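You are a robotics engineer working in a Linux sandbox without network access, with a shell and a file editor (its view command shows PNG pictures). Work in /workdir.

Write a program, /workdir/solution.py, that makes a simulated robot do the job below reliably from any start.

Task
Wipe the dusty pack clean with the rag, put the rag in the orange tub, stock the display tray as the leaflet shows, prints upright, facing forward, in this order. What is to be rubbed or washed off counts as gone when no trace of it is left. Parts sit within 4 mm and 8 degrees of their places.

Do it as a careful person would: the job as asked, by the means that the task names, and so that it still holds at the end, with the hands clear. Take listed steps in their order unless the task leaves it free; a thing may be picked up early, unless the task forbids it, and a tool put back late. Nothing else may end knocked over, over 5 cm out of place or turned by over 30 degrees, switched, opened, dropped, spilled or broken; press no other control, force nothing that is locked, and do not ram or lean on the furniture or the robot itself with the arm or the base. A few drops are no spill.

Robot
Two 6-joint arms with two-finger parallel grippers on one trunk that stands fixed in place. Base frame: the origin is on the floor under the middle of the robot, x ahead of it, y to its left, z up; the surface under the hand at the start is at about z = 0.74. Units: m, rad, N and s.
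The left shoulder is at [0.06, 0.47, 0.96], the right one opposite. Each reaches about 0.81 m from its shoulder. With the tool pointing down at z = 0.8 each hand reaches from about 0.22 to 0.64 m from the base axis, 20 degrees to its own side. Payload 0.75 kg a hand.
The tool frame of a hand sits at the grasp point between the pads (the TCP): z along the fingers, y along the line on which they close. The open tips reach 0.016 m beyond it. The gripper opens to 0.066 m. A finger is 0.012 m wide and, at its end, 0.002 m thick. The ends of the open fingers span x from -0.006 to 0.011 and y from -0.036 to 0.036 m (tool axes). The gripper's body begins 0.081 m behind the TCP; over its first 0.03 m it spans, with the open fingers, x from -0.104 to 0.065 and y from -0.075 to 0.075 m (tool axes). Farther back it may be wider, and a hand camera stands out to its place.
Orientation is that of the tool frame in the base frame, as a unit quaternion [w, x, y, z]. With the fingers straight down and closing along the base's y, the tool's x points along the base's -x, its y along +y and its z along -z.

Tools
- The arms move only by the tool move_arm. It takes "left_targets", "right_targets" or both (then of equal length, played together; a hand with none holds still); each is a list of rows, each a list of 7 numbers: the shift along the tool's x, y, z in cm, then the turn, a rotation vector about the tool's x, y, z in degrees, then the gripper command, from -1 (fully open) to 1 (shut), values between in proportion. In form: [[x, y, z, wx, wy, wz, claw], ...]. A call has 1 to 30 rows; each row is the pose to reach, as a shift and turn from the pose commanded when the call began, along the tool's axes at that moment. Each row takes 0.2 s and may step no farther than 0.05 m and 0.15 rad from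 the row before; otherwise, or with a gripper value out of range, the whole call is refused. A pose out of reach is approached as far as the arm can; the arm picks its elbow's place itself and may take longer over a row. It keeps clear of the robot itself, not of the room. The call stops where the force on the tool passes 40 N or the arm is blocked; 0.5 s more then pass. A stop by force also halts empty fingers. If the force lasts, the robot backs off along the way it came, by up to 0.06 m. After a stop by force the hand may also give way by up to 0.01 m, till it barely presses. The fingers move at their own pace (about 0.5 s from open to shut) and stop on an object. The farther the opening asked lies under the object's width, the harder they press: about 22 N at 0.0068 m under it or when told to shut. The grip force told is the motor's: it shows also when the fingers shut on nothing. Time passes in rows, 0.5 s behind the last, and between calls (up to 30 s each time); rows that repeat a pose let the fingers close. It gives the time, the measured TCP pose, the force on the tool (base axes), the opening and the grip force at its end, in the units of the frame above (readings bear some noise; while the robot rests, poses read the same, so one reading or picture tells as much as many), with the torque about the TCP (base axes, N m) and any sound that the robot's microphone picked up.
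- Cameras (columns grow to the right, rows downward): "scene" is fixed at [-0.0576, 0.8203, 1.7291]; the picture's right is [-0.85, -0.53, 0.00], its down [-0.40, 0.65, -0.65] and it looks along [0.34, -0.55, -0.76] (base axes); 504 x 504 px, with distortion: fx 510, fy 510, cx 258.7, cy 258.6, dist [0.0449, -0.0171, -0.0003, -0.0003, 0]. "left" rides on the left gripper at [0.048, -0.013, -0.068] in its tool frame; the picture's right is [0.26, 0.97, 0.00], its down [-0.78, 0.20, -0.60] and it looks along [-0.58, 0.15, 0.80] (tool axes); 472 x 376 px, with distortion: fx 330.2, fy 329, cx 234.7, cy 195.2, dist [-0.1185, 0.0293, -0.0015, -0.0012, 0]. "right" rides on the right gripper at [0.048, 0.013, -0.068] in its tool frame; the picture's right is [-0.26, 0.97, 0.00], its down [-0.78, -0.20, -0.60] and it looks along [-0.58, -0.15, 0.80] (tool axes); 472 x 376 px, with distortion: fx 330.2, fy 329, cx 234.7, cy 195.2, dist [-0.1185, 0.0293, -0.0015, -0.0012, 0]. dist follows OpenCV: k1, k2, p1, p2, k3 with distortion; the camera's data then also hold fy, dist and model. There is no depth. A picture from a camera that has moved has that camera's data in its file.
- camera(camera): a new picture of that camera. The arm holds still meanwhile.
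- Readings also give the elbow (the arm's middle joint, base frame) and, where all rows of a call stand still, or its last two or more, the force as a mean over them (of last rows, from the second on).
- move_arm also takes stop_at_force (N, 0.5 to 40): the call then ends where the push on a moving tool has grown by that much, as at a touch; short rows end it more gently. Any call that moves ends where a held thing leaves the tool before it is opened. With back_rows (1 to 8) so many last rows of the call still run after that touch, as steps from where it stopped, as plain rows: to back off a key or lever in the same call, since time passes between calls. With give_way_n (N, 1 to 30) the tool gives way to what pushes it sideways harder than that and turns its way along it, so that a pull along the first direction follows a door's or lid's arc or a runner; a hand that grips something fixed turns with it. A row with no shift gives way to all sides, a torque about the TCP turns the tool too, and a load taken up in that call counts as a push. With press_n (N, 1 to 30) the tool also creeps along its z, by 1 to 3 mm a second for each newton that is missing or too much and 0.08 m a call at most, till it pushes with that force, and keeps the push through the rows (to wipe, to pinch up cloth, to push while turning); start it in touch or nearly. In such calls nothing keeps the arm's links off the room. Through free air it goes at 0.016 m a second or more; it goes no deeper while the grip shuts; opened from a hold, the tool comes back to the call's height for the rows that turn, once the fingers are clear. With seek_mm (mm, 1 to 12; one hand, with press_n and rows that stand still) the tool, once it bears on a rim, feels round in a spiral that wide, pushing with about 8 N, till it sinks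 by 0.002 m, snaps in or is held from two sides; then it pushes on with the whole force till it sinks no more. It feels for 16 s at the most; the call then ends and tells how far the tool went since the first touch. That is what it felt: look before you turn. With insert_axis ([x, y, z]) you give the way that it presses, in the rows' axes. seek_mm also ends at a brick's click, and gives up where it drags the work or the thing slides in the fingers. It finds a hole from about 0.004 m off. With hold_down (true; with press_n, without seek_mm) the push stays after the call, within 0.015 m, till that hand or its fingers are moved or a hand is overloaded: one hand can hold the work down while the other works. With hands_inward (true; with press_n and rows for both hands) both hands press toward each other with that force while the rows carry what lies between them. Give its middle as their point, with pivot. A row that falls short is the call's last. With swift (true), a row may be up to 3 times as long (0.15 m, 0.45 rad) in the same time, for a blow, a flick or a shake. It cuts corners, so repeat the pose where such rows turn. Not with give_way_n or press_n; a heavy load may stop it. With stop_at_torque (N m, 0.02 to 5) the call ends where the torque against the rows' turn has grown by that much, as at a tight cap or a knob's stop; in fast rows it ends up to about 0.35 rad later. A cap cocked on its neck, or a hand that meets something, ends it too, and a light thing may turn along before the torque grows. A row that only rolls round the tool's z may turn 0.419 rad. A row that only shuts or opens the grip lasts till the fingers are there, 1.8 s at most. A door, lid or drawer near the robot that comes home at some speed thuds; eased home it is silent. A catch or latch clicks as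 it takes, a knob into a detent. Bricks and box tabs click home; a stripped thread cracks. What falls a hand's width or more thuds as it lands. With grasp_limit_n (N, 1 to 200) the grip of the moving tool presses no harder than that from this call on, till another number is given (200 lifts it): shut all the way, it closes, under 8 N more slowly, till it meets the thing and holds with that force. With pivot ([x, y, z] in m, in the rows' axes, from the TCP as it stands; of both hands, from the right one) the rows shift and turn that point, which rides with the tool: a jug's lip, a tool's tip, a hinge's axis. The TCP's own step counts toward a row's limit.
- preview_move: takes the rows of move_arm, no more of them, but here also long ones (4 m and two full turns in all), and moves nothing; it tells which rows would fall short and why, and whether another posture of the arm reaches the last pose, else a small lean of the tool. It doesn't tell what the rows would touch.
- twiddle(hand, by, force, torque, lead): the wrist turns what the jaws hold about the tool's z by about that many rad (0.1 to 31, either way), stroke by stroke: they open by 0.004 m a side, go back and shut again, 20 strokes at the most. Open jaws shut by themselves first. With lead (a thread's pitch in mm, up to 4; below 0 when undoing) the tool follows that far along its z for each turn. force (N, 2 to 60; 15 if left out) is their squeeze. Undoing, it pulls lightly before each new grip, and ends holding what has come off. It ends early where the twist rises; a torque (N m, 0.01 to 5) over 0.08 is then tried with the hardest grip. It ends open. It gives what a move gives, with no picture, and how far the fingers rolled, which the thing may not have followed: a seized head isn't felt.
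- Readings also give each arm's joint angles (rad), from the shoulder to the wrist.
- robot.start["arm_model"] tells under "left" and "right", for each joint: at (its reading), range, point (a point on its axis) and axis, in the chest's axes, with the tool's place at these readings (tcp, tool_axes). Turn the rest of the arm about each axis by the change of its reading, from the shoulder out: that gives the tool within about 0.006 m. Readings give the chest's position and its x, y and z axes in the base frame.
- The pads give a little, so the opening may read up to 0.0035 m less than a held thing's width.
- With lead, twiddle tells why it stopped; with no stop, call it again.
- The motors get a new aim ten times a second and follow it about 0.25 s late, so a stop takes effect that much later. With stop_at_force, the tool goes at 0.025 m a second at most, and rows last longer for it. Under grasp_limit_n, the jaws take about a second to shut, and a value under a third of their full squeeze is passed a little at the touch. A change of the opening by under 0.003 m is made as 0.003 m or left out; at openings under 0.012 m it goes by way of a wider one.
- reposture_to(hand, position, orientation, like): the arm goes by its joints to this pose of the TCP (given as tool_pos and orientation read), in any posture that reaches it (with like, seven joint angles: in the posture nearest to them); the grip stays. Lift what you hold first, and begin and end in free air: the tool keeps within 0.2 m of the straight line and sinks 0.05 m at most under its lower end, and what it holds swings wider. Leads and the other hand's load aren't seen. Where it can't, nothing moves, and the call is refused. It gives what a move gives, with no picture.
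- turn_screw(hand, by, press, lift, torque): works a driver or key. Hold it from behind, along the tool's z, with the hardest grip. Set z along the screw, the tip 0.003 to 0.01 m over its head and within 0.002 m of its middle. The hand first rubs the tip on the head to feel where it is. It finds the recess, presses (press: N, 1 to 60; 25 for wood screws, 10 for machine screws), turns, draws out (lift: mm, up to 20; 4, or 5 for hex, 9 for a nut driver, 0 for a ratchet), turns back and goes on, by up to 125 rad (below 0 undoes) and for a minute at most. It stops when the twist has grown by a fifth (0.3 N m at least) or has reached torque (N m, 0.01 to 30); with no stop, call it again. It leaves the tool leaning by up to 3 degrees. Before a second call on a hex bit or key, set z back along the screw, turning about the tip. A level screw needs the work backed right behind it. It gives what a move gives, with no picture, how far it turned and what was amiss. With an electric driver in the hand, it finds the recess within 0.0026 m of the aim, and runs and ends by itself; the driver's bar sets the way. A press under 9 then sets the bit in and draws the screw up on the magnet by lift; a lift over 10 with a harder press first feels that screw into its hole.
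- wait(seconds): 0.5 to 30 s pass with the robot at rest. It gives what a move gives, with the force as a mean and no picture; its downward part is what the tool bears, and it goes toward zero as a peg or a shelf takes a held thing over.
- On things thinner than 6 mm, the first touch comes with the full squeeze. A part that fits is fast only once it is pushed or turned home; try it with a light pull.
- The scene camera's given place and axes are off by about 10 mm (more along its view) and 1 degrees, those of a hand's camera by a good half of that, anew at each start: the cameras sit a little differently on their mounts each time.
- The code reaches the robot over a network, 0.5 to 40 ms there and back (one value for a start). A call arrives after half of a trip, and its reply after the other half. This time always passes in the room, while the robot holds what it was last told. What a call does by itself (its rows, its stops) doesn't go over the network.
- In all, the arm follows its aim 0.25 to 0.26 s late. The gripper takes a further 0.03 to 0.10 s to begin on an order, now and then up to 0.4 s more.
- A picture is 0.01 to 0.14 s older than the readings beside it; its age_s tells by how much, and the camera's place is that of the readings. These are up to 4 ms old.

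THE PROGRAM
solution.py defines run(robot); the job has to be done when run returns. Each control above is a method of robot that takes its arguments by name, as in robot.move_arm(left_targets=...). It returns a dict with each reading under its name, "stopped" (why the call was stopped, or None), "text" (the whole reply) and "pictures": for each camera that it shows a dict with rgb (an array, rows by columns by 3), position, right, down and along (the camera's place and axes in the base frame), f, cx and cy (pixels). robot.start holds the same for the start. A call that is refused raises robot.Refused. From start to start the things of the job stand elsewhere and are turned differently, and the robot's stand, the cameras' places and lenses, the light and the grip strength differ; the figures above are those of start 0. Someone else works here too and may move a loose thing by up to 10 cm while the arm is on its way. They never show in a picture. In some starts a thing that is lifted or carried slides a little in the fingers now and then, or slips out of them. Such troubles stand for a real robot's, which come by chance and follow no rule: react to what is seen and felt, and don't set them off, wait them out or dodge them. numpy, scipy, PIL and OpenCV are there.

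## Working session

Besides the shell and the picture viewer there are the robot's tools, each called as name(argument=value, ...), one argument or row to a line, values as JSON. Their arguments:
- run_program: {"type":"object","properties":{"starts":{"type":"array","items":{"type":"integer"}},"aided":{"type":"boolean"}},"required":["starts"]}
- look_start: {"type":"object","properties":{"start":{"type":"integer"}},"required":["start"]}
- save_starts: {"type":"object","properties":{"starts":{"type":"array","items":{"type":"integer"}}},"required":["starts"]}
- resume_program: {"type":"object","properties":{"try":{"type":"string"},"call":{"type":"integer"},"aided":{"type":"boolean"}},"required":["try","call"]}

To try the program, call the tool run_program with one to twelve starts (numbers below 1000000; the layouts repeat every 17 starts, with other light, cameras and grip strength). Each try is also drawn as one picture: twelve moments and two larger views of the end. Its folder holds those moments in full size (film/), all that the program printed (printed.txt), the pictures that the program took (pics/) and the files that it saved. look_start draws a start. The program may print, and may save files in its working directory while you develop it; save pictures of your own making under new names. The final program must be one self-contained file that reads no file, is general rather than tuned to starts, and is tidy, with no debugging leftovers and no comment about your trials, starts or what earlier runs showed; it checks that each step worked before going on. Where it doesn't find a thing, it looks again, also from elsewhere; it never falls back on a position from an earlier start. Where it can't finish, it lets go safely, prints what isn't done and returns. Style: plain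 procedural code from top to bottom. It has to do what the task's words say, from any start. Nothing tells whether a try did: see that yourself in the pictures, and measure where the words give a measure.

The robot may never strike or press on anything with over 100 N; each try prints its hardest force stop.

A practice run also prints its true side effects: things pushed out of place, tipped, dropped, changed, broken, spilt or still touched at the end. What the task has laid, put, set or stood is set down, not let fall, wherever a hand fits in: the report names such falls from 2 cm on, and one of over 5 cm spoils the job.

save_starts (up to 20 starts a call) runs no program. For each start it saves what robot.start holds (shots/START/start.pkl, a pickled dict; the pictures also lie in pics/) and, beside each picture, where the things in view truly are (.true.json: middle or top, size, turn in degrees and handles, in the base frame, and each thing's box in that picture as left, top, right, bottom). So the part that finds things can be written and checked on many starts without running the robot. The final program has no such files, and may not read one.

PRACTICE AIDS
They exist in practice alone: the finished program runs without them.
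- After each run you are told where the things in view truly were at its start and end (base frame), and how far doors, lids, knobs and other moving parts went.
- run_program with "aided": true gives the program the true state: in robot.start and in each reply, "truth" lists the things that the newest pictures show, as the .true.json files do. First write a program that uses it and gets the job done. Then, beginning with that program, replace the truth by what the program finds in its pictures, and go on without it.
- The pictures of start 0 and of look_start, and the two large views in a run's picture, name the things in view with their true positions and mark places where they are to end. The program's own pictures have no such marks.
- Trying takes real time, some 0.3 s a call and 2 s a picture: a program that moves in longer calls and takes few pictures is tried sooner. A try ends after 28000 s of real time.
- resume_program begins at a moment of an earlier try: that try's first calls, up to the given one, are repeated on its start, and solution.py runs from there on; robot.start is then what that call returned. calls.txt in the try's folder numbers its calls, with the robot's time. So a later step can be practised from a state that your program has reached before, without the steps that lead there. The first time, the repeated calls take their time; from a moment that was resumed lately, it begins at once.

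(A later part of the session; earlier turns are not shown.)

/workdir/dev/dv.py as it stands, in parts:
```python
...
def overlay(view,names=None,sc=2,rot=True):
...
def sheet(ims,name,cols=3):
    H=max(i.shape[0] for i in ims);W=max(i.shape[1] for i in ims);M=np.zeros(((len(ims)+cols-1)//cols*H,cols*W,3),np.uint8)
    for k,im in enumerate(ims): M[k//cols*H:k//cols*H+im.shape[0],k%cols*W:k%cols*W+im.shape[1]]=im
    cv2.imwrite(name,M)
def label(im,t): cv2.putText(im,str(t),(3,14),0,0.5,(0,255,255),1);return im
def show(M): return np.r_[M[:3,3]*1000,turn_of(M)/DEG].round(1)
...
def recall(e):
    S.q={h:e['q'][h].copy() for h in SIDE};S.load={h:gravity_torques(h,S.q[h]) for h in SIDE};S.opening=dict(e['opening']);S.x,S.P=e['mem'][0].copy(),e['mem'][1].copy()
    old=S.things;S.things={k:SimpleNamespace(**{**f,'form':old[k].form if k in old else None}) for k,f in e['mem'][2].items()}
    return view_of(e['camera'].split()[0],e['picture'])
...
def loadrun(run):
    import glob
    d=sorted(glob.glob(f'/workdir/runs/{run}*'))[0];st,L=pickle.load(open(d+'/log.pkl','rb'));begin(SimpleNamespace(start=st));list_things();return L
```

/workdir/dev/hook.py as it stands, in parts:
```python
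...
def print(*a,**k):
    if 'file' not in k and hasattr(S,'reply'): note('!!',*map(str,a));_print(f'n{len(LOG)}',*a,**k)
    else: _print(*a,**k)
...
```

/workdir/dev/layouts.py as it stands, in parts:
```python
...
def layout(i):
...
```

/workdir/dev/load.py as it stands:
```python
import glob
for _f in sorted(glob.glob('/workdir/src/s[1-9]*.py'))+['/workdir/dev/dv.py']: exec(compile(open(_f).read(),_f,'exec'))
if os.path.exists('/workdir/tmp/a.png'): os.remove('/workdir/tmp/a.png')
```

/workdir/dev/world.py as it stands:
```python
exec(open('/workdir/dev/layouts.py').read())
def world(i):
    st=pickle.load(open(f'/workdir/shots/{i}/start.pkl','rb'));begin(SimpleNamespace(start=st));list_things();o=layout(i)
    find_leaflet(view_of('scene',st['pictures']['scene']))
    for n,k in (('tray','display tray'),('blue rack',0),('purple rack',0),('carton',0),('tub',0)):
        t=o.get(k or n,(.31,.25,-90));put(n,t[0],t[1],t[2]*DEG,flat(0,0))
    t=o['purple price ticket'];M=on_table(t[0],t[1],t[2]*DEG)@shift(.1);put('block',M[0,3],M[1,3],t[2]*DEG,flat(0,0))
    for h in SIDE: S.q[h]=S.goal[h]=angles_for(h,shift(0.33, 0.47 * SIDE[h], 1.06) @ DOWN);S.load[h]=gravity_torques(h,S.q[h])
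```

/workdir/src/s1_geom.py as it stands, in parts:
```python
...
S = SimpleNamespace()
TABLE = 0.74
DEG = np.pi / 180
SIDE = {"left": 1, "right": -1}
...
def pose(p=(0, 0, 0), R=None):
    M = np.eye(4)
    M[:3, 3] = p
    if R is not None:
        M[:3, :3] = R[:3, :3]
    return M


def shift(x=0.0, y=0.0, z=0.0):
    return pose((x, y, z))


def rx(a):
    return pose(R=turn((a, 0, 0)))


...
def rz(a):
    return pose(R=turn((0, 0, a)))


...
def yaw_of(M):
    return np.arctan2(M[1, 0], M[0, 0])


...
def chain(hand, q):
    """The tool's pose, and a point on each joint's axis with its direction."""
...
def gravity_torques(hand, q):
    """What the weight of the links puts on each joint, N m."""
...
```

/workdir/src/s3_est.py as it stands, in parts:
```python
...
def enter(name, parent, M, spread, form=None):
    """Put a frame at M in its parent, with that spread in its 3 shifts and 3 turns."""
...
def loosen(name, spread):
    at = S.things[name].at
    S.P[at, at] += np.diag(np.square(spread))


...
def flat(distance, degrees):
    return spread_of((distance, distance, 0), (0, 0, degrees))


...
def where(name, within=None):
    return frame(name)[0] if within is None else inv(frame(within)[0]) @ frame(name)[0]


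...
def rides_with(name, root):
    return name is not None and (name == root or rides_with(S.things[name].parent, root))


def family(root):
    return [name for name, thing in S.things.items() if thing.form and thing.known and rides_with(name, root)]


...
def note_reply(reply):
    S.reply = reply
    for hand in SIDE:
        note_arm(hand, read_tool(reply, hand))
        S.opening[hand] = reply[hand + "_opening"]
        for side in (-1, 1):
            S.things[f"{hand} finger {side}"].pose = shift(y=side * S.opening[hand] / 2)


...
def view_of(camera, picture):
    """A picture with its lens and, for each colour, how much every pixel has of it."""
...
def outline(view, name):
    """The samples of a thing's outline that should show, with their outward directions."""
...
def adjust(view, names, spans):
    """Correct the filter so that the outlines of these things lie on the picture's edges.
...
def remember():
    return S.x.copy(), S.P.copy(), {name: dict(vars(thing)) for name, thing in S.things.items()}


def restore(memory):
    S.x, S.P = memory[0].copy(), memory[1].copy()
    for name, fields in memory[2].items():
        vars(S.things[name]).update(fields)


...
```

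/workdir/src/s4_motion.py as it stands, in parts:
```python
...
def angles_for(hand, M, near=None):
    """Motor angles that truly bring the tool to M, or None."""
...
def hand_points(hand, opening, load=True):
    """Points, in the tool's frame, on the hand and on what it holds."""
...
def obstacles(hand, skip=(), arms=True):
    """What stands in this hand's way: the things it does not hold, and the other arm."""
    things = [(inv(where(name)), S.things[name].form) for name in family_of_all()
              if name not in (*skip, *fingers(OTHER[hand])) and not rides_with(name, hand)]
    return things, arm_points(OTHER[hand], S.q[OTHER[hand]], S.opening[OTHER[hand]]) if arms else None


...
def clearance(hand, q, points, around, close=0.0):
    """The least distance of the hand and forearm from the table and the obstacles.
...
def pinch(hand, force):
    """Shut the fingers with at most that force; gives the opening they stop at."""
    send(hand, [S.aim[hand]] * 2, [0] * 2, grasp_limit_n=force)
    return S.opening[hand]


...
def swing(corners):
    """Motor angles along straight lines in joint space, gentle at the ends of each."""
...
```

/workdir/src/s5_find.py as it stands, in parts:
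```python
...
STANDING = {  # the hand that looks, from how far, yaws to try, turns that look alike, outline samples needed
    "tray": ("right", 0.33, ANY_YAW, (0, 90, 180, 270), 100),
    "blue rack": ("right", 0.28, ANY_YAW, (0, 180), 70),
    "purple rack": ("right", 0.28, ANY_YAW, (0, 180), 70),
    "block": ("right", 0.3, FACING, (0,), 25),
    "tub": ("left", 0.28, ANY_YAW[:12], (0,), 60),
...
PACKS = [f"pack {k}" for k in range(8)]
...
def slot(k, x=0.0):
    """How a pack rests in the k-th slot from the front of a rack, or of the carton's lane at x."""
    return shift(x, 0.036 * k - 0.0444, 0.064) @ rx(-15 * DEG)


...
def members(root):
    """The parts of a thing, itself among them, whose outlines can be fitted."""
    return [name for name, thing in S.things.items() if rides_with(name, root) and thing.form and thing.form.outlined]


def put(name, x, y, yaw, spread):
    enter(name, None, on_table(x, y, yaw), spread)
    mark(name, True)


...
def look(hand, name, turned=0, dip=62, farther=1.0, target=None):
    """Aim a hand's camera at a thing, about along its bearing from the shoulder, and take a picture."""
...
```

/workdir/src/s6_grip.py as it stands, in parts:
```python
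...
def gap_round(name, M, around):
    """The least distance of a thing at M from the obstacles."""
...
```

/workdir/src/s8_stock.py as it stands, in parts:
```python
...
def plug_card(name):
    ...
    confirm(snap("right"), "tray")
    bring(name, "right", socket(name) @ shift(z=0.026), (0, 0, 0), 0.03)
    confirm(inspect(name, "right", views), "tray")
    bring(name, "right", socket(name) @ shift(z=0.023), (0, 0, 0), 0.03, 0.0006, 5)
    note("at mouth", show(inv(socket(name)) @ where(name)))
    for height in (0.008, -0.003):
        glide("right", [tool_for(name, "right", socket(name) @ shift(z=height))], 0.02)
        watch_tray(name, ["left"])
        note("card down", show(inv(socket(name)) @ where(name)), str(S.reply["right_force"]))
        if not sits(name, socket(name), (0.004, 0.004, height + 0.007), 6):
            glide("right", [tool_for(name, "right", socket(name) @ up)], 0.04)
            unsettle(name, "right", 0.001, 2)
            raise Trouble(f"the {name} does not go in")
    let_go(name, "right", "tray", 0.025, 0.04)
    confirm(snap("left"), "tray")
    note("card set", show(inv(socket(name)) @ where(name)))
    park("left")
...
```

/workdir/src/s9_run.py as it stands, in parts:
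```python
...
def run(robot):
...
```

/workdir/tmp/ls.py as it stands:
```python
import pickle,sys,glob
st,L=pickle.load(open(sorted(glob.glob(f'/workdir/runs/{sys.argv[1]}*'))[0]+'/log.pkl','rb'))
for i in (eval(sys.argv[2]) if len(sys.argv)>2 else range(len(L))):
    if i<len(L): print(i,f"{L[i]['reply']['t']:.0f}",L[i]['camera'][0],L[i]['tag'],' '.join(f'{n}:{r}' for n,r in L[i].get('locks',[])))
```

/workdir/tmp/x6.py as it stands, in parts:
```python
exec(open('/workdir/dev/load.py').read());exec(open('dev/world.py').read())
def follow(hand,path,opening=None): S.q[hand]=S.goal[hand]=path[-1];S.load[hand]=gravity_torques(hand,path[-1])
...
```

View /workdir/tmp/a.png

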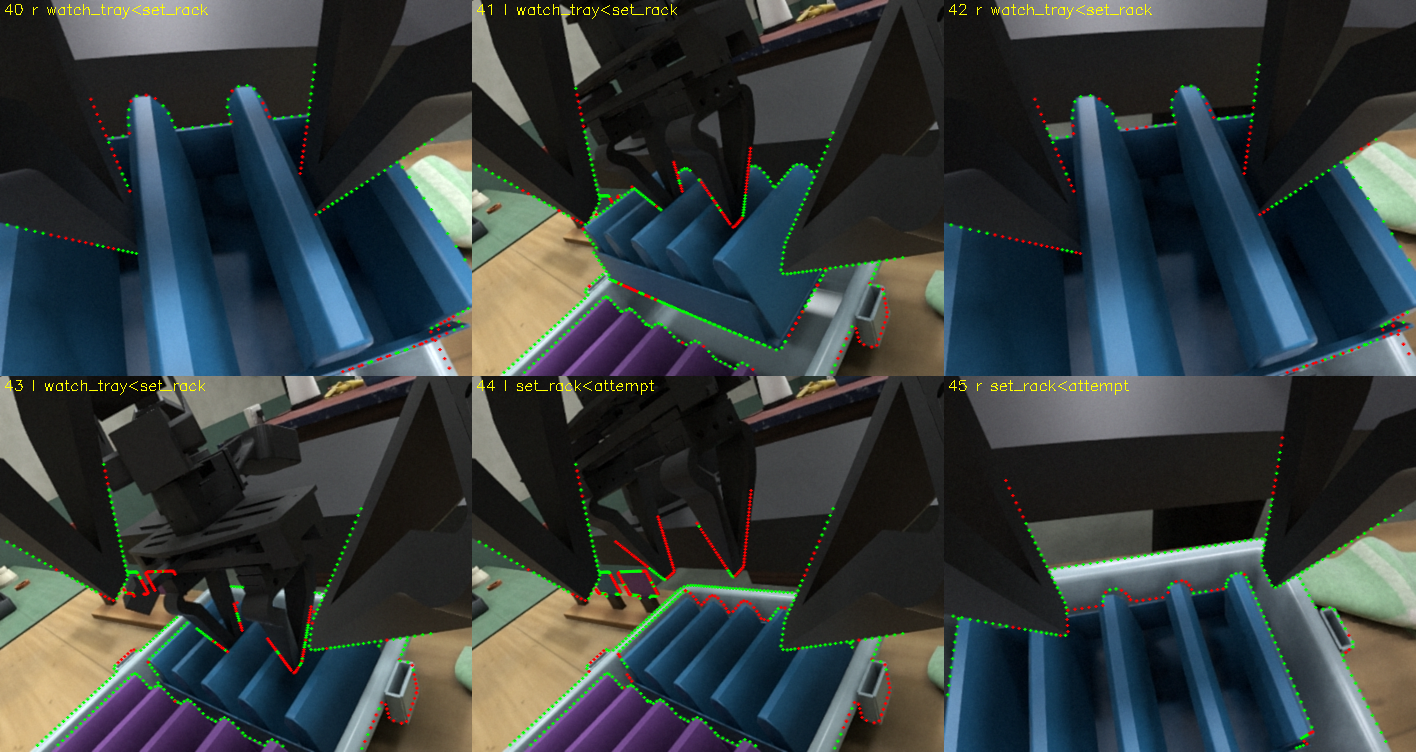

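```bash
cd /workdir && cat dev/layouts.py && python - <<'E'
exec(open('/workdir/dev/layouts.py').read())
for i in range(17):
    o=layout(i);print(i,' '.join(f"{k.split()[0][:4]}{k.split()[-1][:2]}({v[0]:.2f},{v[1]:.2f},{v[2]:.0f})" for k,v in o.items() if k in('display tray','blue rack','purple rack','carton','tub','purple price ticket','rag','cloth')))
print(layout(0).keys())
E
python - <<'E'
import json
t=json.load(open('/workdir/shots/0/pics/000_scene.true.json'))
for x in (t if isinstance(t,list) else t.get('things',t)): print({k:v for k,v in x.items() if k!='box'})
E
```

```text
import json,numpy as np
def layout(i):
    T={}
    for c in ['scene','left','right']:
        for t in json.load(open(f'/workdir/shots/{i}/pics/000_{c}.true.json'))['things']: T[t['name']]=t
    o={k:(*t.get('centre',t.get('top'))[:2],t.get('yaw',0)) for k,t in T.items()}
    x,y,a=o['dusty pack'];c,s=np.cos(np.radians(a)),np.sin(np.radians(a))
    o['carton']=(x-(c*.05+s*.0444),y-(s*.05-c*.0444),a)
    return o
0 disptr(0.44,-0.08,-83) purpra(0.47,-0.57,-155) purpti(0.32,-0.27,-104) bluera(0.49,-0.31,-105) cartca(0.51,0.18,-88)
1 ragra(0.28,0.11,0) tubtu(0.30,0.27,-93) disptr(0.42,-0.09,-86) purpra(0.42,-0.51,107) purpti(0.28,-0.26,-90) bluera(0.47,-0.32,86) cartca(0.51,0.19,-82)
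2 ragra(0.28,0.16,0) tubtu(0.31,0.32,-86) disptr(0.44,-0.04,-98) purpra(0.55,-0.49,-155) purpti(0.26,-0.27,-86) bluera(0.48,-0.25,-87) cartca(0.50,0.22,-91)
3 ragra(0.28,0.06,0) tubtu(0.32,0.22,-91) disptr(0.43,-0.12,-90) purpra(0.59,-0.56,102) purpti(0.25,-0.34,-80) bluera(0.46,-0.37,134) cartca(0.52,0.12,-89)
4 ragra(0.33,0.11,0) tubtu(0.36,0.28,-87) disptr(0.47,-0.10,-90) purpra(0.53,-0.56,-108) purpti(0.35,-0.27,-106) bluera(0.57,-0.33,-178) cartca(0.55,0.16,-96)
5 ragra(0.38,0.21,0) tubtu(0.40,0.40,-99) disptr(0.52,0.01,-82) purpra(0.59,-0.42,168) purpti(0.35,-0.23,-78) bluera(0.60,-0.22,-98) cartca(0.60,0.27,-90)
6 ragra(0.28,0.16,0) tubtu(0.31,0.36,-99) disptr(0.46,-0.07,-91) purpra(0.46,-0.45,105) purpti(0.28,-0.15,-90) bluera(0.45,-0.27,-95) cartca(0.51,0.22,-91)
7 ragra(0.38,0.11,0) tubtu(0.41,0.27,-90) disptr(0.47,-0.11,-90) purpra(0.63,-0.51,-103) purpti(0.40,-0.29,-90) bluera(0.55,-0.36,-100) cartca(0.61,0.20,-96)
8 ragra(0.33,0.11,0) tubtu(0.35,0.31,-100) disptr(0.50,-0.10,-98) purpra(0.57,-0.54,-49) purpti(0.35,-0.33,-103) bluera(0.56,-0.35,-87) cartca(0.56,0.16,-86)
9 ragra(0.28,0.06,0) tubtu(0.29,0.27,-95) disptr(0.36,-0.15,-179) purpra(0.48,-0.60,52) purpti(0.25,-0.34,-84) bluera(0.47,-0.42,84) cartca(0.51,0.12,-90)
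10 ragra(0.28,0.06,0) disptr(0.46,-0.15,-96) purpra(0.59,-0.59,110) purpti(0.25,-0.37,-80) bluera(0.43,-0.40,-91) cartca(0.51,0.12,-83)
11 ragra(0.38,0.21,0) tubtu(0.41,0.43,-93) disptr(0.56,-0.01,-90) purpra(0.64,-0.41,-27) purpti(0.38,-0.23,-80) bluera(0.66,-0.23,-102) cartca(0.60,0.28,-85)
12 ragra(0.28,0.11,0) tubtu(0.30,0.32,-97) disptr(0.46,-0.09,-86) purpra(0.53,-0.45,-15) purpti(0.29,-0.26,-80) bluera(0.47,-0.29,-91) cartca(0.50,0.20,-93)
13 ragra(0.33,0.11,0) disptr(0.44,-0.09,-90) purpra(0.61,-0.47,118) purpti(0.34,-0.30,-76) bluera(0.55,-0.29,-95) cartca(0.56,0.20,-93)
14 ragra(0.28,0.16,0) tubtu(0.31,0.33,-94) disptr(0.44,-0.06,-93) purpra(0.47,-0.48,-179) purpti(0.31,-0.28,-99) bluera(0.48,-0.27,-77) cartca(0.51,0.21,-86)
15 ragra(0.38,0.06,0) tubtu(0.41,0.27,-86) disptr(0.56,-0.18,-91) purpra(0.68,-0.49,95) purpti(0.36,-0.37,-70) bluera(0.57,-0.37,-90) cartca(0.60,0.15,-91)
16 ragra(0.38,0.21,0) tubtu(0.40,0.39,-86) disptr(0.52,0.00,-90) purpra(0.70,-0.39,166) purpti(0.39,-0.20,-100) bluera(0.60,-0.20,-76) cartca(0.61,0.24,-86)
dict_keys(['dusty pack', 'display tray', 'purple rack', 'new sweet cracker pack', 'purple price ticket', 'blue rack', 'new salted cracker pack', 'blue price ticket', 'red sign', 'teal tray', 'ticket block', 'carton'])
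{'name': 'dusty pack', 'centre': [0.465, 0.126, 0.804], 'size': [0.086, 0.124, 0.019], 'yaw': -88.0, 'tilt': 75, 'foot_top_z': [0.742, 0.867]}
{'name': 'display tray', 'centre': [0.436, -0.083, 0.767], 'size': [0.243, 0.234, 0.055], 'yaw': -83.0, 'tilt': 0, 'foot_top_z': [0.74, 0.795]}
{'name': 'purple rack', 'centre': [0.475, -0.573, 0.767], 'size': [0.096, 0.171, 0.055], 'yaw': -155.0, 'tilt': 0, 'foot_top_z': [0.74, 0.795]}
{'name': 'new sweet cracker pack', 'centre': [0.497, 0.227, 0.804], 'size': [0.086, 0.124, 0.019], 'yaw': -88.0, 'tilt': 75, 'foot_top_z': [0.742, 0.867]}
{'name': 'new sweet cracker pack', 'centre': [0.533, 0.228, 0.804], 'size': [0.086, 0.124, 0.019], 'yaw': -88.0, 'tilt': 75, 'foot_top_z': [0.742, 0.867]}
{'name': 'new sweet cracker pack', 'centre': [0.573, 0.13, 0.804], 'size': [0.086, 0.124, 0.019], 'yaw': -88.0, 'tilt': 75, 'foot_top_z': [0.742, 0.867]}
{'name': 'purple price ticket', 'centre': [0.318, -0.274, 0.785], 'size': [0.056, 0.003, 0.06], 'yaw': -104.0, 'tilt': 0, 'foot_top_z': [0.755, 0.815]}
{'name': 'blue rack', 'centre': [0.49, -0.313, 0.767], 'size': [0.096, 0.171, 0.055], 'yaw': -105.0, 'tilt': 0, 'foot_top_z': [0.74, 0.795]}
{'name': 'new salted cracker pack', 'centre': [0.461, 0.226, 0.804], 'size': [0.086, 0.124, 0.019], 'yaw': -88.0, 'tilt': 75, 'foot_top_z': [0.742, 0.867]}
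{'name': 'new salted cracker pack', 'centre': [0.501, 0.127, 0.804], 'size': [0.086, 0.124, 0.019], 'yaw': -88.0, 'tilt': 75, 'foot_top_z': [0.742, 0.867]}
{'name': 'new salted cracker pack', 'centre': [0.537, 0.128, 0.804], 'size': [0.086, 0.124, 0.019], 'yaw': -88.0, 'tilt': 75, 'foot_top_z': [0.742, 0.867]}
{'name': 'new salted cracker pack', 'centre': [0.569, 0.23, 0.804], 'size': [0.086, 0.124, 0.019], 'yaw': -88.0, 'tilt': 75, 'foot_top_z': [0.742, 0.867]}
{'name': 'blue price ticket', 'centre': [0.299, -0.351, 0.785], 'size': [0.056, 0.003, 0.06], 'yaw': -104.0, 'tilt': 0, 'foot_top_z': [0.755, 0.815]}
{'name': 'red sign', 'centre': [0.274, -0.459, 0.83], 'size': [0.13, 0.003, 0.15], 'yaw': -104.0, 'tilt': 2, 'foot_top_z': [0.755, 0.905]}
{'name': 'teal tray', 'centre': [0.402, 0.78, 0.757], 'size': [0.22, 0.26, 0.035], 'yaw': -90.0, 'tilt': 0, 'foot_top_z': [0.74, 0.775]}
{'name': 'ticket block', 'centre': [0.294, -0.371, 0.757], 'size': [0.24, 0.06, 0.035], 'yaw': -104.0, 'tilt': 0, 'foot_top_z': [0.74, 0.775]}
```

```bash
cd /workdir && cat > dev/dry.py <<'E'
# offline dry run of the planner: python dev/dry.py "layouts" [v]
exec(open('/workdir/dev/load.py').read());exec(open('/workdir/dev/world.py').read())
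VERB=len(sys.argv)>2
ROWS=[0];WORST=[];VIEWS={};MSG=[]
def note(tag,*a):
    if VERB or tag in('slide',): MSG.append(' '.join(map(str,(tag,*a))))
def print(*a): MSG.append('!! '+' '.join(map(str,a)))
def take_control(hand):
    S.goal[hand],S.heading[hand],S.trim[hand]=S.q[hand].copy(),np.zeros(6),np.zeros(6);S.aim[hand]=chain(hand,S.q[hand])[0]
def send(hand,aims,grips=None,**o):
    ROWS[0]+=len(aims)+2.5;S.q[hand]=S.goal[hand].copy();S.load[hand]=gravity_torques(hand,S.q[hand]);S.aim[hand]=aims[-1]
    if grips:
        S.grip[hand]=grips[-1];S.opening[hand]=grips[-1] if grips[-1]>0 else ({20:.05,7:.018,24:.009}.get(o.get('grasp_limit_n'),.003) if o else S.opening[hand])
        for side in(-1,1): S.things[f"{hand} finger {side}"].pose=shift(y=side*S.opening[hand]/2)
_follow=follow
def follow(hand,path,opening=None):
    pts=hand_points(hand,S.opening[hand],False);pts=pts[pts[:,2]<-.03];ar=obstacles(hand)
    c=min(clearance(hand,q,pts,ar) for q in path[::2]+path[-1:])
    f=sys._getframe(1);names=[]
    while f and len(names)<3: names.append(f.f_code.co_name);f=f.f_back
    WORST.append((round(c*1000),hand[0],'<'.join(names[1:])));_follow(hand,path,opening)
def snap(camera):
    if camera not in VIEWS: VIEWS[camera]=view_of(camera,S.robot.start['pictures'][camera])
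    return VIEWS[camera]
def agreement(view,names): return sum(len(outline(view,n)[0]) for n in names),1.0
def lock_on(view,name,mem,least,spans=None):
    n=agreement(view,mem)[0];return n if n>=least else 0
def refit(view,name,pivot,least=30): return lock_on(view,name,[name],least)
def study(view,skip=()): return [1]
def acquire(view,name,reach=0): return 1
def survey(start):
    S.home={n:where(n) for n in STANDING};S.floor=TABLE
    for h in SIDE: take_control(h)
def begin2(robot): pass
def sort_packs():
    look('left','carton');return {'purple':['pack 4','pack 1','pack 2','pack 7'],'blue':['pack 0','pack 5','pack 6','pack 3']}
def face_of(view,pack): return np.random.rand(5,5)*(0 if len(WORST)>0 and S.rag_held else 0)+(np.eye(5) if S.rag_held else 0)
def find_rag(hint=None): return np.array([*RAG,TABLE+.012]),0.3
def green_patch(view,height=0): return np.tile([*RAG,TABLE],(100,1)),True
def rag_in_tub(): look("left","tub",0,85);return True
_begin=begin
for i in eval(sys.argv[1]):
    t0=time.time();begin=_begin;VIEWS.clear();WORST.clear();MSG.clear();ROWS[0]=0
    world(i%17);begin=begin2;o=layout(i%17);RAG=o.get('rag',(.28,.11))[:2];S.reply={'right_force':0,'left_force':0}
    if i>=17:
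        rng=np.random.default_rng(i)
        for _ in range(200):
            n=rng.choice(['tray','carton','tub','blue rack','purple rack','block']);a=rng.uniform(0,7);M=shift(*(rng.uniform(.04,.1)*np.array([np.cos(a),np.sin(a)])))@where(n)@rz(rng.uniform(-.2,.2))
            if gap_round(n,M,obstacles('left',family(n),False)[0])>.01: put(n,*M[:2,3],yaw_of(M),flat(0,0));MSG.append(f'moved {n} {M[:2,3]}');break
    try: run(S.robot)
    except Exception as e:
        import traceback;MSG.append('CRASH '+repr(e)+str([(f.name,f.lineno) for f in traceback.extract_tb(e.__traceback__)][1:]))
    sys.stdout.write(f'== {i} sim {ROWS[0]*.2:.0f}s cpu {time.time()-t0:.0f} worst {sorted(set(WORST))[:3]}\n'+''.join('   '+m[:230]+'\n' for m in MSG));sys.stdout.flush()
E
(OMP_NUM_THREADS=1 timeout 560 python dev/dry.py "range(0,17,2)" > tmp/d0.txt 2>&1 &) ; OMP_NUM_THREADS=1 timeout 560 python dev/dry.py "range(1,17,2)" > tmp/d1.txt 2>&1; sleep 15; cat tmp/d0.txt tmp/d1.txt
```

```text
== 0 sim 755s cpu 11 worst [(-9, 'l', 'close_on<pick_pack'), (-8, 'l', 'pick_pack<stock_pack'), (1, 'l', 'close_on<pick_pack')]
   !! plug_card: Trouble no clear way for the right arm
   !! plug_card: Trouble no clear way for the right arm
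   !! plug_card: Trouble no clear way for the right arm
   CRASH RuntimeError('plug_card')[('run', 57), ('attempt', 39)]
== 2 sim 783s cpu 11 worst [(-2, 'l', 'close_on<pick_pack'), (1, 'l', 'close_on<pick_pack'), (1, 'l', 'pick_pack<stock_pack')]
   !! set_rack: Trouble the purple rack does not sit in its lane
   !! plug_card: Trouble no clear way for the right arm
   !! plug_card: Trouble no clear way for the right arm
   !! plug_card: Trouble no clear way for the right arm
   CRASH RuntimeError('plug_card')[('run', 57), ('attempt', 39)]
== 4 sim 217s cpu 3 worst [(16, 'l', 'wipe<attempt'), (26, 'l', 'take_rag<wipe'), (28, 'r', 'close_on<set_rack')]
   !! set_rack: Trouble the purple rack does not sit in its lane
   !! set_rack: Trouble the purple rack does not sit in its lane
   !! set_rack: Trouble the purple rack does not sit in its lane
   CRASH RuntimeError('set_rack')[('run', 53), ('attempt', 39)]
== 6 sim 753s cpu 11 worst [(1, 'l', 'close_on<pick_pack'), (4, 'l', 'pick_pack<stock_pack'), (5, 'l', 'close_on<pick_pack')]
   !! plug_card: Trouble no clear way for the right arm
   !! plug_card: Trouble no clear way for the right arm
   !! plug_card: Trouble no clear way for the right arm
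   CRASH RuntimeError('plug_card')[('run', 57), ('attempt', 39)]
== 8 sim 270s cpu 6 worst [(-2, 'l', 'close_on<pick_pack'), (1, 'l', 'pick_pack<stock_pack'), (16, 'l', 'wipe<attempt')]
   !! stock_pack: Trouble the left hand has no way to hold the carton
   !! stock_pack: Trouble the left hand has no way to hold the carton
   !! stock_pack: Trouble the left hand has no way to hold the carton
   CRASH RuntimeError('stock_pack')[('run', 56), ('attempt', 39)]
== 10 sim 809s cpu 16 worst [(-9, 'l', 'close_on<pick_pack'), (-8, 'l', 'pick_pack<stock_pack'), (-4, 'l', 'close_on<pick_pack')]
   !! set_rack: Trouble the purple rack does not sit in its lane
   !! set_rack: Trouble the blue rack does not sit in its lane
   !! plug_card: Trouble no clear way for the right arm
   !! plug_card: Trouble no clear way for the right arm
   !! plug_card: Trouble no clear way for the right arm
   CRASH RuntimeError('plug_card')[('run', 57), ('attempt', 39)]
== 1 sim 764s cpu 11 worst [(-3, 'l', 'close_on<pick_pack'), (-2, 'l', 'close_on<pick_pack'), (0, 'l', 'pick_pack<stock_pack')]
   !! plug_card: Trouble no clear way for the right arm
   !! plug_card: Trouble no clear way for the right arm
   !! plug_card: Trouble no clear way for the right arm
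   CRASH RuntimeError('plug_card')[('run', 57), ('attempt', 39)]
== 3 sim 271s cpu 4 worst [(14, 'l', 'wipe<attempt'), (15, 'l', 'wipe<attempt'), (33, 'l', 'take_rag<wipe')]
   !! set_rack: Trouble the blue rack does not sit in its lane
   !! set_rack: Trouble the blue rack does not sit in its lane
   !! set_rack: Trouble the blue rack does not sit in its lane
   CRASH RuntimeError('set_rack')[('run', 53), ('attempt', 39)]
== 5 sim 364s cpu 6 worst [(1, 'l', 'close_on<pick_pack'), (8, 'l', 'pick_pack<stock_pack'), (11, 'r', 'close_on<set_rack')]
   slide tray 0.009 [  66.5 -101.6   49.6 -167.    -0.    -0. ] [ -4.2 -29.7   0.    0.    0.  -36. ]
   !! set_rack: Trouble the purple rack does not sit in its lane
   !! set_rack: Trouble the purple rack does not sit in its lane
   !! stock_pack: Trouble the left hand has no way to hold the carton
   !! stock_pack: Trouble the left hand has no way to hold the carton
   !! stock_pack: Trouble the left hand has no way to hold the carton
   CRASH RuntimeError('stock_pack')[('run', 56), ('attempt', 39)]
== 7 sim 257s cpu 4 worst [(-1, 'l', 'take_rag<wipe'), (0, 'l', 'take_rag<wipe'), (1, 'l', 'take_rag<wipe')]
   !! set_rack: Trouble the blue rack does not sit in its lane
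   !! set_rack: Trouble the blue rack does not sit in its lane
   !! set_rack: Trouble the blue rack does not sit in its lane
   CRASH RuntimeError('set_rack')[('run', 53), ('attempt', 39)]
== 9 sim 397s cpu 6 worst [(1, 'l', 'close_on<pick_pack'), (4, 'l', 'pick_pack<stock_pack'), (13, 'l', 'wipe<attempt')]
   !! set_rack: Trouble the purple rack does not sit in its lane
   !! set_rack: Trouble the blue rack does not sit in its lane
   !! set_rack: Trouble the blue rack does not sit in its lane
   !! stock_pack: Trouble the left hand has no way to hold the carton
   !! stock_pack: Trouble the left hand has no way to hold the carton
   !! stock_pack: Trouble the left hand has no way to hold the carton
   CRASH RuntimeError('stock_pack')[('run', 56), ('attempt', 39)]
== 11 sim 158s cpu 2 worst [(16, 'l', 'wipe<attempt'), (23, 'r', 'slide<bring_within_reach'), (25, 'r', 'close_on<slide')]
   slide tray 0.009 [ 115.6  -66.5   49.6  120.4 -120.4  -13.7] [-20. -50.   0.   0.   0. -36.]
   !! set_rack: Trouble the right hand has no way to hold the purple rack
   !! set_rack: Trouble the right hand has no way to hold the purple rack
   !! set_rack: Trouble the right hand has no way to hold the purple rack
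   CRASH RuntimeError('set_rack')[('run', 53), ('attempt', 39)]
== 13 sim 383s cpu 8 worst [(-2, 'l', 'close_on<pick_pack'), (0, 'l', 'pick_pack<stock_pack'), (3, 'l', 'take_rag<wipe')]
   !! set_rack: Trouble the purple rack does not sit in its lane
   !! set_rack: Trouble the purple rack does not sit in its lane
   !! set_rack: Trouble the blue rack does not sit in its lane
   !! stock_pack: Trouble the left hand has no way to hold the carton
   !! stock_pack: Trouble the left hand has no way to hold the carton
   !! stock_pack: Trouble the left hand has no way to hold the carton
   CRASH RuntimeError('stock_pack')[('run', 56), ('attempt', 39)]
== 15 sim 301s cpu 9 worst [(-7, 'l', 'close_on<pick_pack'), (-3, 'l', 'pick_pack<stock_pack'), (1, 'l', 'take_rag<wipe')]
   !! wipe: Trouble no clear way for the left arm
   slide tray 0.009 [  -3.5 -101.6   49.6 -167.    -0.    -0. ] [-19.6 -20.3   0.    0.    0.  -18. ]
   !! stock_pack: Trouble the left hand has no way to hold the carton
   !! stock_pack: Trouble the left hand has no way to hold the carton
   !! stock_pack: Trouble the left hand has no way to hold the carton
   CRASH RuntimeError('stock_pack')[('run', 56), ('attempt', 39)]
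```

```bash
cd /workdir && python - <<'E'
import re
s=open('dev/dry.py').read()
s=s.replace("_begin=begin\n","""_begin=begin
def sits(*a): return True
_travel=travel
def travel(hand,M,opening=None):
    try: _travel(hand,M,opening)
    except Trouble:
        q=angles_for(hand,M)
        if q is None: MSG.append(f'   travel: goal out of reach {show(M)}')
        else:
            pts=hand_points(hand,S.opening[hand]);ar=obstacles(hand)
            MSG.append(f'   travel {S.goal[hand]} -> {q} '+str([round(clearance(hand,x,pts,ar)*1000) for x in [S.goal[hand]]+swing([S.goal[hand],q])]))
        raise
_attempt=attempt
def attempt(step,*a):
    try: return step(*a)
    except Trouble as t: MSG.append(f'!! {step.__name__} {a[:1]} {t}');raise
""")
open('dev/dry.py','w').write(s)
E
OMP_NUM_THREADS=1 python dev/dry.py "[0,1,15]"
```

```text
== 0 sim 753s cpu 13 worst [(-9, 'l', 'close_on<pick_pack'), (-8, 'l', 'pick_pack<stock_pack'), (1, 'l', 'close_on<pick_pack')]
      travel [-0.81 -0.14  2.45  0.71  1.44  0.68] -> [0.39 0.8  0.92 0.88 1.27 1.63] [22, 24, 25, 38, 49, 50, 58, 65, 66, 67, 68, 69, 69, 70, 71, 71, 72, 72, 73, 73, 73, 50, 27, 19, 19, 19, 19, 19, 19]
   !! plug_card ('sign',) no clear way for the right arm
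   CRASH Trouble('no clear way for the right arm')[('run', 57), ('attempt', 55), ('plug_card', 191), ('travel', 45), ('travel', 227)]
== 1 sim 762s cpu 12 worst [(-3, 'l', 'close_on<pick_pack'), (-2, 'l', 'close_on<pick_pack'), (0, 'l', 'pick_pack<stock_pack')]
      travel [-0.58 -0.15  2.34  0.58  1.41  0.76] -> [0.43 0.69 1.02 0.69 1.23 1.76] [22, 24, 27, 44, 51, 53, 66, 67, 68, 69, 70, 71, 72, 73, 73, 74, 74, 46, 25, 20, 20, 20, 20, 20, 20]
   !! plug_card ('sign',) no clear way for the right arm
   CRASH Trouble('no clear way for the right arm')[('run', 57), ('attempt', 55), ('plug_card', 191), ('travel', 45), ('travel', 227)]
== 15 sim 16s cpu 1 worst [(1, 'l', 'take_rag<wipe'), (5, 'l', 'take_rag<wipe'), (6, 'l', 'travel<take_rag')]
      travel [ 0.91  0.63  1.06  0.    1.45 -0.37] -> [ 0.87  0.41  1.66 -1.06  0.72 -0.01] [1, 1, 6, 10, 16, 22, 27, 31, 35, 39, 43, 46, 49, 51, 54, 56, 58, 62, 66]
   !! wipe () no clear way for the left arm
   CRASH Trouble('no clear way for the left arm')[('run', 47), ('attempt', 55), ('wipe', 103), ('travel', 45), ('travel', 227)]
```

```bash
cd /workdir && python tmp/ls.py 020_start0 "range(88,103)"; cat > tmp/raw.py <<'E'
exec(open('/workdir/dev/load.py').read())
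L=loadrun(sys.argv[1]);cols,sc=int(sys.argv[2]),float(sys.argv[3]);ims=[]
for i in eval(sys.argv[4]):
    if i>=len(L): continue
    im=L[i]['picture']['rgb'][:,:,::-1]
    if L[i]['camera'][0]!='s': im=im[::-1,::-1]
    ims.append(label(cv2.resize(np.ascontiguousarray(im),None,fx=sc,fy=sc,interpolation=cv2.INTER_AREA if sc<1 else cv2.INTER_CUBIC),f"{i%len(L)} {L[i]['camera'][0]} {L[i]['tag'][:22]}"))
sheet(ims,'tmp/a.png',cols)
E
python tmp/raw.py 020_start0 3 1 "[88,95,96,97,100,101]"
```

```text
88 659 r face<<genexpr> carton:136
89 680 r face<inspect pack 6:114
90 707 l face<inspect pack 6:115 tray:368
91 707 r insert_pack<stock_pack tray:0
92 713 l watch_tray<insert_pack pack 6:119 tray:319
93 715 l watch_tray<insert_pack pack 6:79 tray:359
94 718 l insert_pack<stock_pack tray:447
95 738 r face<<genexpr> carton:78
96 761 r face<inspect pack 3:121
97 789 l face<inspect pack 3:117 tray:406
98 789 r insert_pack<stock_pack tray:0
99 794 l watch_tray<insert_pack pack 3:118 tray:361
100 796 l watch_tray<insert_pack pack 3:76 tray:403
101 800 l insert_pack<stock_pack tray:501
102 811 r look<check block:257 tray:0 tub:0 carton:0
```

View /workdir/tmp/a.png

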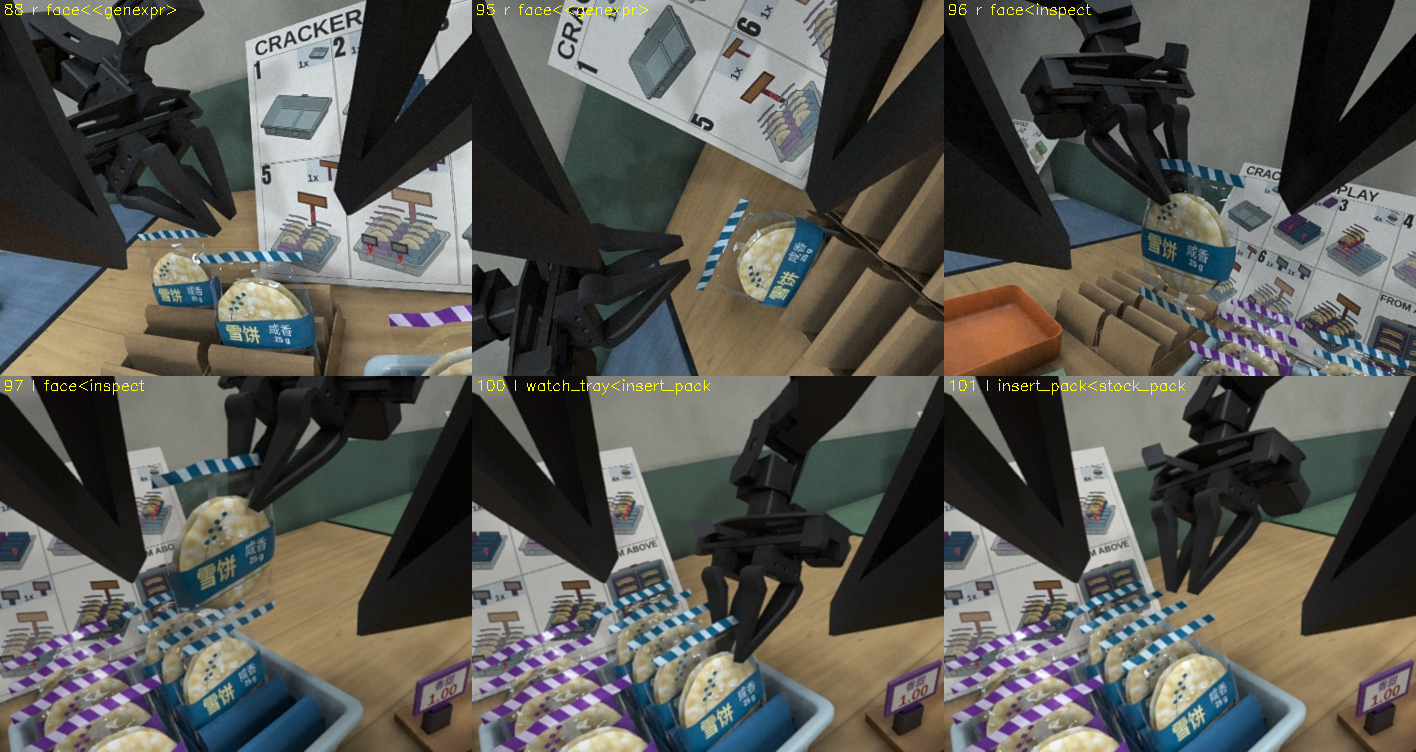

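```bash
cd /workdir && cat > tmp/t1.py <<'E'
exec(open('/workdir/dev/load.py').read())
L=loadrun('020_start0')
P=lambda t:pose(t.get('centre',t.get('top')))@rz(t['yaw']*DEG)
for i in (-1,-2):
    e=L[i];T=e['reply'].get('truth',[]);print(i,len(T),e['reply']['t'])
    tr=[t for t in T if t['name']=='display tray']
    if not tr: continue
    I=inv(P(tr[0])@shift(z=-.0272))
    for t in T:
        if 'pack' in t['name'] or 'rack' in t['name']: print(t['name'],(I@P(t))[:3,3]*1000,t['yaw']-tr[0]['yaw'],t['tilt'],t['foot_top_z'])
recall(L[-1])
for n in PACKS+['blue rack','purple rack']: print(n,show(where(n,'tray')))
print([show(shift(0,0,.003)@slot(k)) for k in range(4)])
E
python tmp/t1.py
```

```text
-1 16 810.8
dusty pack [-52.61  63.94  67.2 ] 0.0 73 [0.745, 0.869]
purple rack [-52.33   1.3   30.2 ] 0.0 0 [0.743, 0.798]
new sweet cracker pack [-52.67  27.6   67.2 ] 0.0 73 [0.745, 0.869]
new sweet cracker pack [-53.72  -8.61  67.2 ] 0.0 73 [0.745, 0.869]
new sweet cracker pack [-52.65 -44.1   67.2 ] 0.0 73 [0.745, 0.869]
blue rack [52.61  0.69 30.2 ] 0.0 0 [0.743, 0.798]
new salted cracker pack [51.33 63.47 67.2 ] 0.0 73 [0.745, 0.869]
new salted cracker pack [51.27 27.13 67.2 ] 0.0 73 [0.745, 0.869]
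new salted cracker pack [52.35 -8.37 67.2 ] 0.0 73 [0.745, 0.869]
new salted cracker pack [ 52.29 -44.71  67.2 ] 0.0 73 [0.745, 0.869]
-2 16 799.5
dusty pack [-52.61  63.94  67.2 ] 0.0 73 [0.745, 0.869]
purple rack [-52.33   1.3   30.2 ] 0.0 0 [0.743, 0.798]
new sweet cracker pack [-52.67  27.6   67.2 ] 0.0 73 [0.745, 0.869]
new sweet cracker pack [-53.72  -8.61  67.2 ] 0.0 73 [0.745, 0.869]
new sweet cracker pack [-52.65 -44.1   67.2 ] 0.0 73 [0.745, 0.869]
blue rack [52.61  0.69 30.2 ] 0.0 0 [0.743, 0.798]
new salted cracker pack [51.33 63.47 67.2 ] 0.0 73 [0.745, 0.869]
new salted cracker pack [51.27 27.13 67.2 ] 0.0 73 [0.745, 0.869]
new salted cracker pack [52.35 -8.37 67.2 ] 0.0 73 [0.745, 0.869]
new salted cracker pack [ 52.29 -44.71  67.2 ] 0.0 73 [0.745, 0.869]
pack 0 [ 48.6  59.3  67.2 -14.9  -0.    2.4]
pack 1 [-54.8  23.1  66.5 -18.8   0.6   1.5]
pack 2 [-56.1 -13.   66.6 -18.8   0.7   1.6]
pack 3 [ 49.6 -49.8  67.7 -17.6   0.6   1.3]
pack 4 [-55.1  60.5  65.8 -18.    0.3   1.1]
pack 5 [ 48.5  21.6  67.6 -17.5   0.4   1.4]
pack 6 [ 49.8 -14.4  67.7 -18.    0.5   1.4]
pack 7 [-54.3 -49.3  67.2 -18.5   0.9   1.5]
blue rack [50.4 -0.3  5.1  1.8  1.   0.8]
purple rack [-53.4  -0.8   2.8  -0.2  -0.2   0.4]
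[array([  0. , -44.4,  67. , -15. ,   0. ,   0. ]), array([  0. ,  -8.4,  67. , -15. ,   0. ,   0. ]), array([  0. ,  27.6,  67. , -15. ,   0. ,   0. ]), array([  0. ,  63.6,  67. , -15. ,   0. ,   0. ])]
```

View /workdir/start0/pics/000_scene.png

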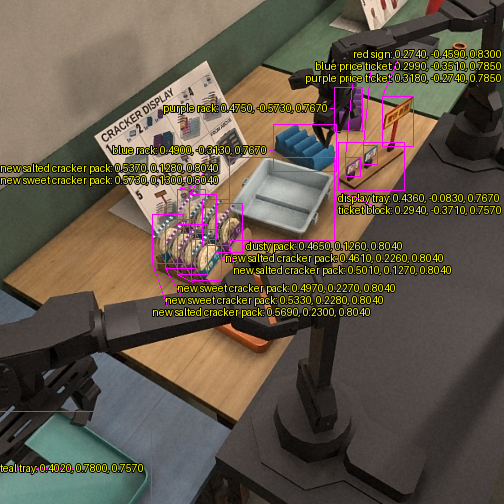

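```bash
cd /workdir && cat > tmp/t2.py <<'E'
exec(open('/workdir/dev/load.py').read())
L=loadrun('020_start0')
T={'pack 4':(-52.6,63.9),'pack 1':(-52.7,27.6),'pack 2':(-53.7,-8.6),'pack 7':(-52.7,-44.1),'pack 0':(51.3,63.5),'pack 5':(51.3,27.1),'pack 6':(52.3,-8.4),'pack 3':(52.3,-44.7)}
ims=[]
for i in (94,101):
    v=recall(L[i]);print(i,'tray est',show(where('tray')),[t for t in L[-1]['reply']['truth'] if t['name']=='display tray'][0]['centre'])
    for n,(x,y) in (('purple rack',(-52.3,1.3)),('blue rack',(52.6,.7))): enter(n,'tray',shift(x/1000,y/1000,.003),np.zeros(6))
    P=[n for n in T if rides_with(n,'tray')]
    for n in P: enter(n,'tray',shift(T[n][0]/1000,T[n][1]/1000,.0672)@rx(-17*DEG),np.zeros(6))
    ims.append(overlay(v,members('tray'),3)[450:,:1200])
    loosen('tray',flat(.003,2));m=remember()
    for names in (['tray'],['purple rack','blue rack'],P,members('tray')):
        restore(m);A=where('tray',v.camera);adjust(v,names,[7,7,5,5,3,3,3]);print(len(names),show(inv(A)@where('tray',v.camera)),agreement(v,names),agreement(v,['tray']))
sheet(ims,'tmp/a.png',1)
E
python tmp/t2.py
```

```text
94 tray est [444.  -85.6 740.    0.    0.  -82. ] [0.436, -0.083, 0.767]
1 [ 0.1 -0.1 -0.   0.  -0.  -0.1] (53, np.float64(0.9622641509433962)) (53, np.float64(0.9622641509433962))
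2 [ 5.   1.   0.  -0.   0.   4.6] (35, np.float64(0.37142857142857144)) (44, np.float64(0.1590909090909091))
7 [-1.9 -4.5 -0.1 -0.   0.   0.2] (422, np.float64(0.8341232227488151)) (50, np.float64(0.52))
10 [-1.5 -4.3 -0.1 -0.  -0.   0.4] (495, np.float64(0.8080808080808081)) (49, np.float64(0.7142857142857143))
101 tray est [443.5 -85.6 740.    0.    0.  -82. ] [0.436, -0.083, 0.767]
1 [-0.1 -0.6 -0.   0.  -0.  -0.1] (73, np.float64(0.8904109589041096)) (73, np.float64(0.8904109589041096))
2 [ 1.6  3.4  0.   0.  -0.   4.9] (22, np.float64(0.36363636363636365)) (55, np.float64(0.23636363636363636))
8 [-1.9 -4.2 -0.1 -0.   0.   0.4] (475, np.float64(0.8652631578947368)) (75, np.float64(0.4666666666666667))
11 [-1.5 -3.8 -0.2 -0.  -0.   0.6] (571, np.float64(0.819614711033275)) (73, np.float64(0.5068493150684932))
```

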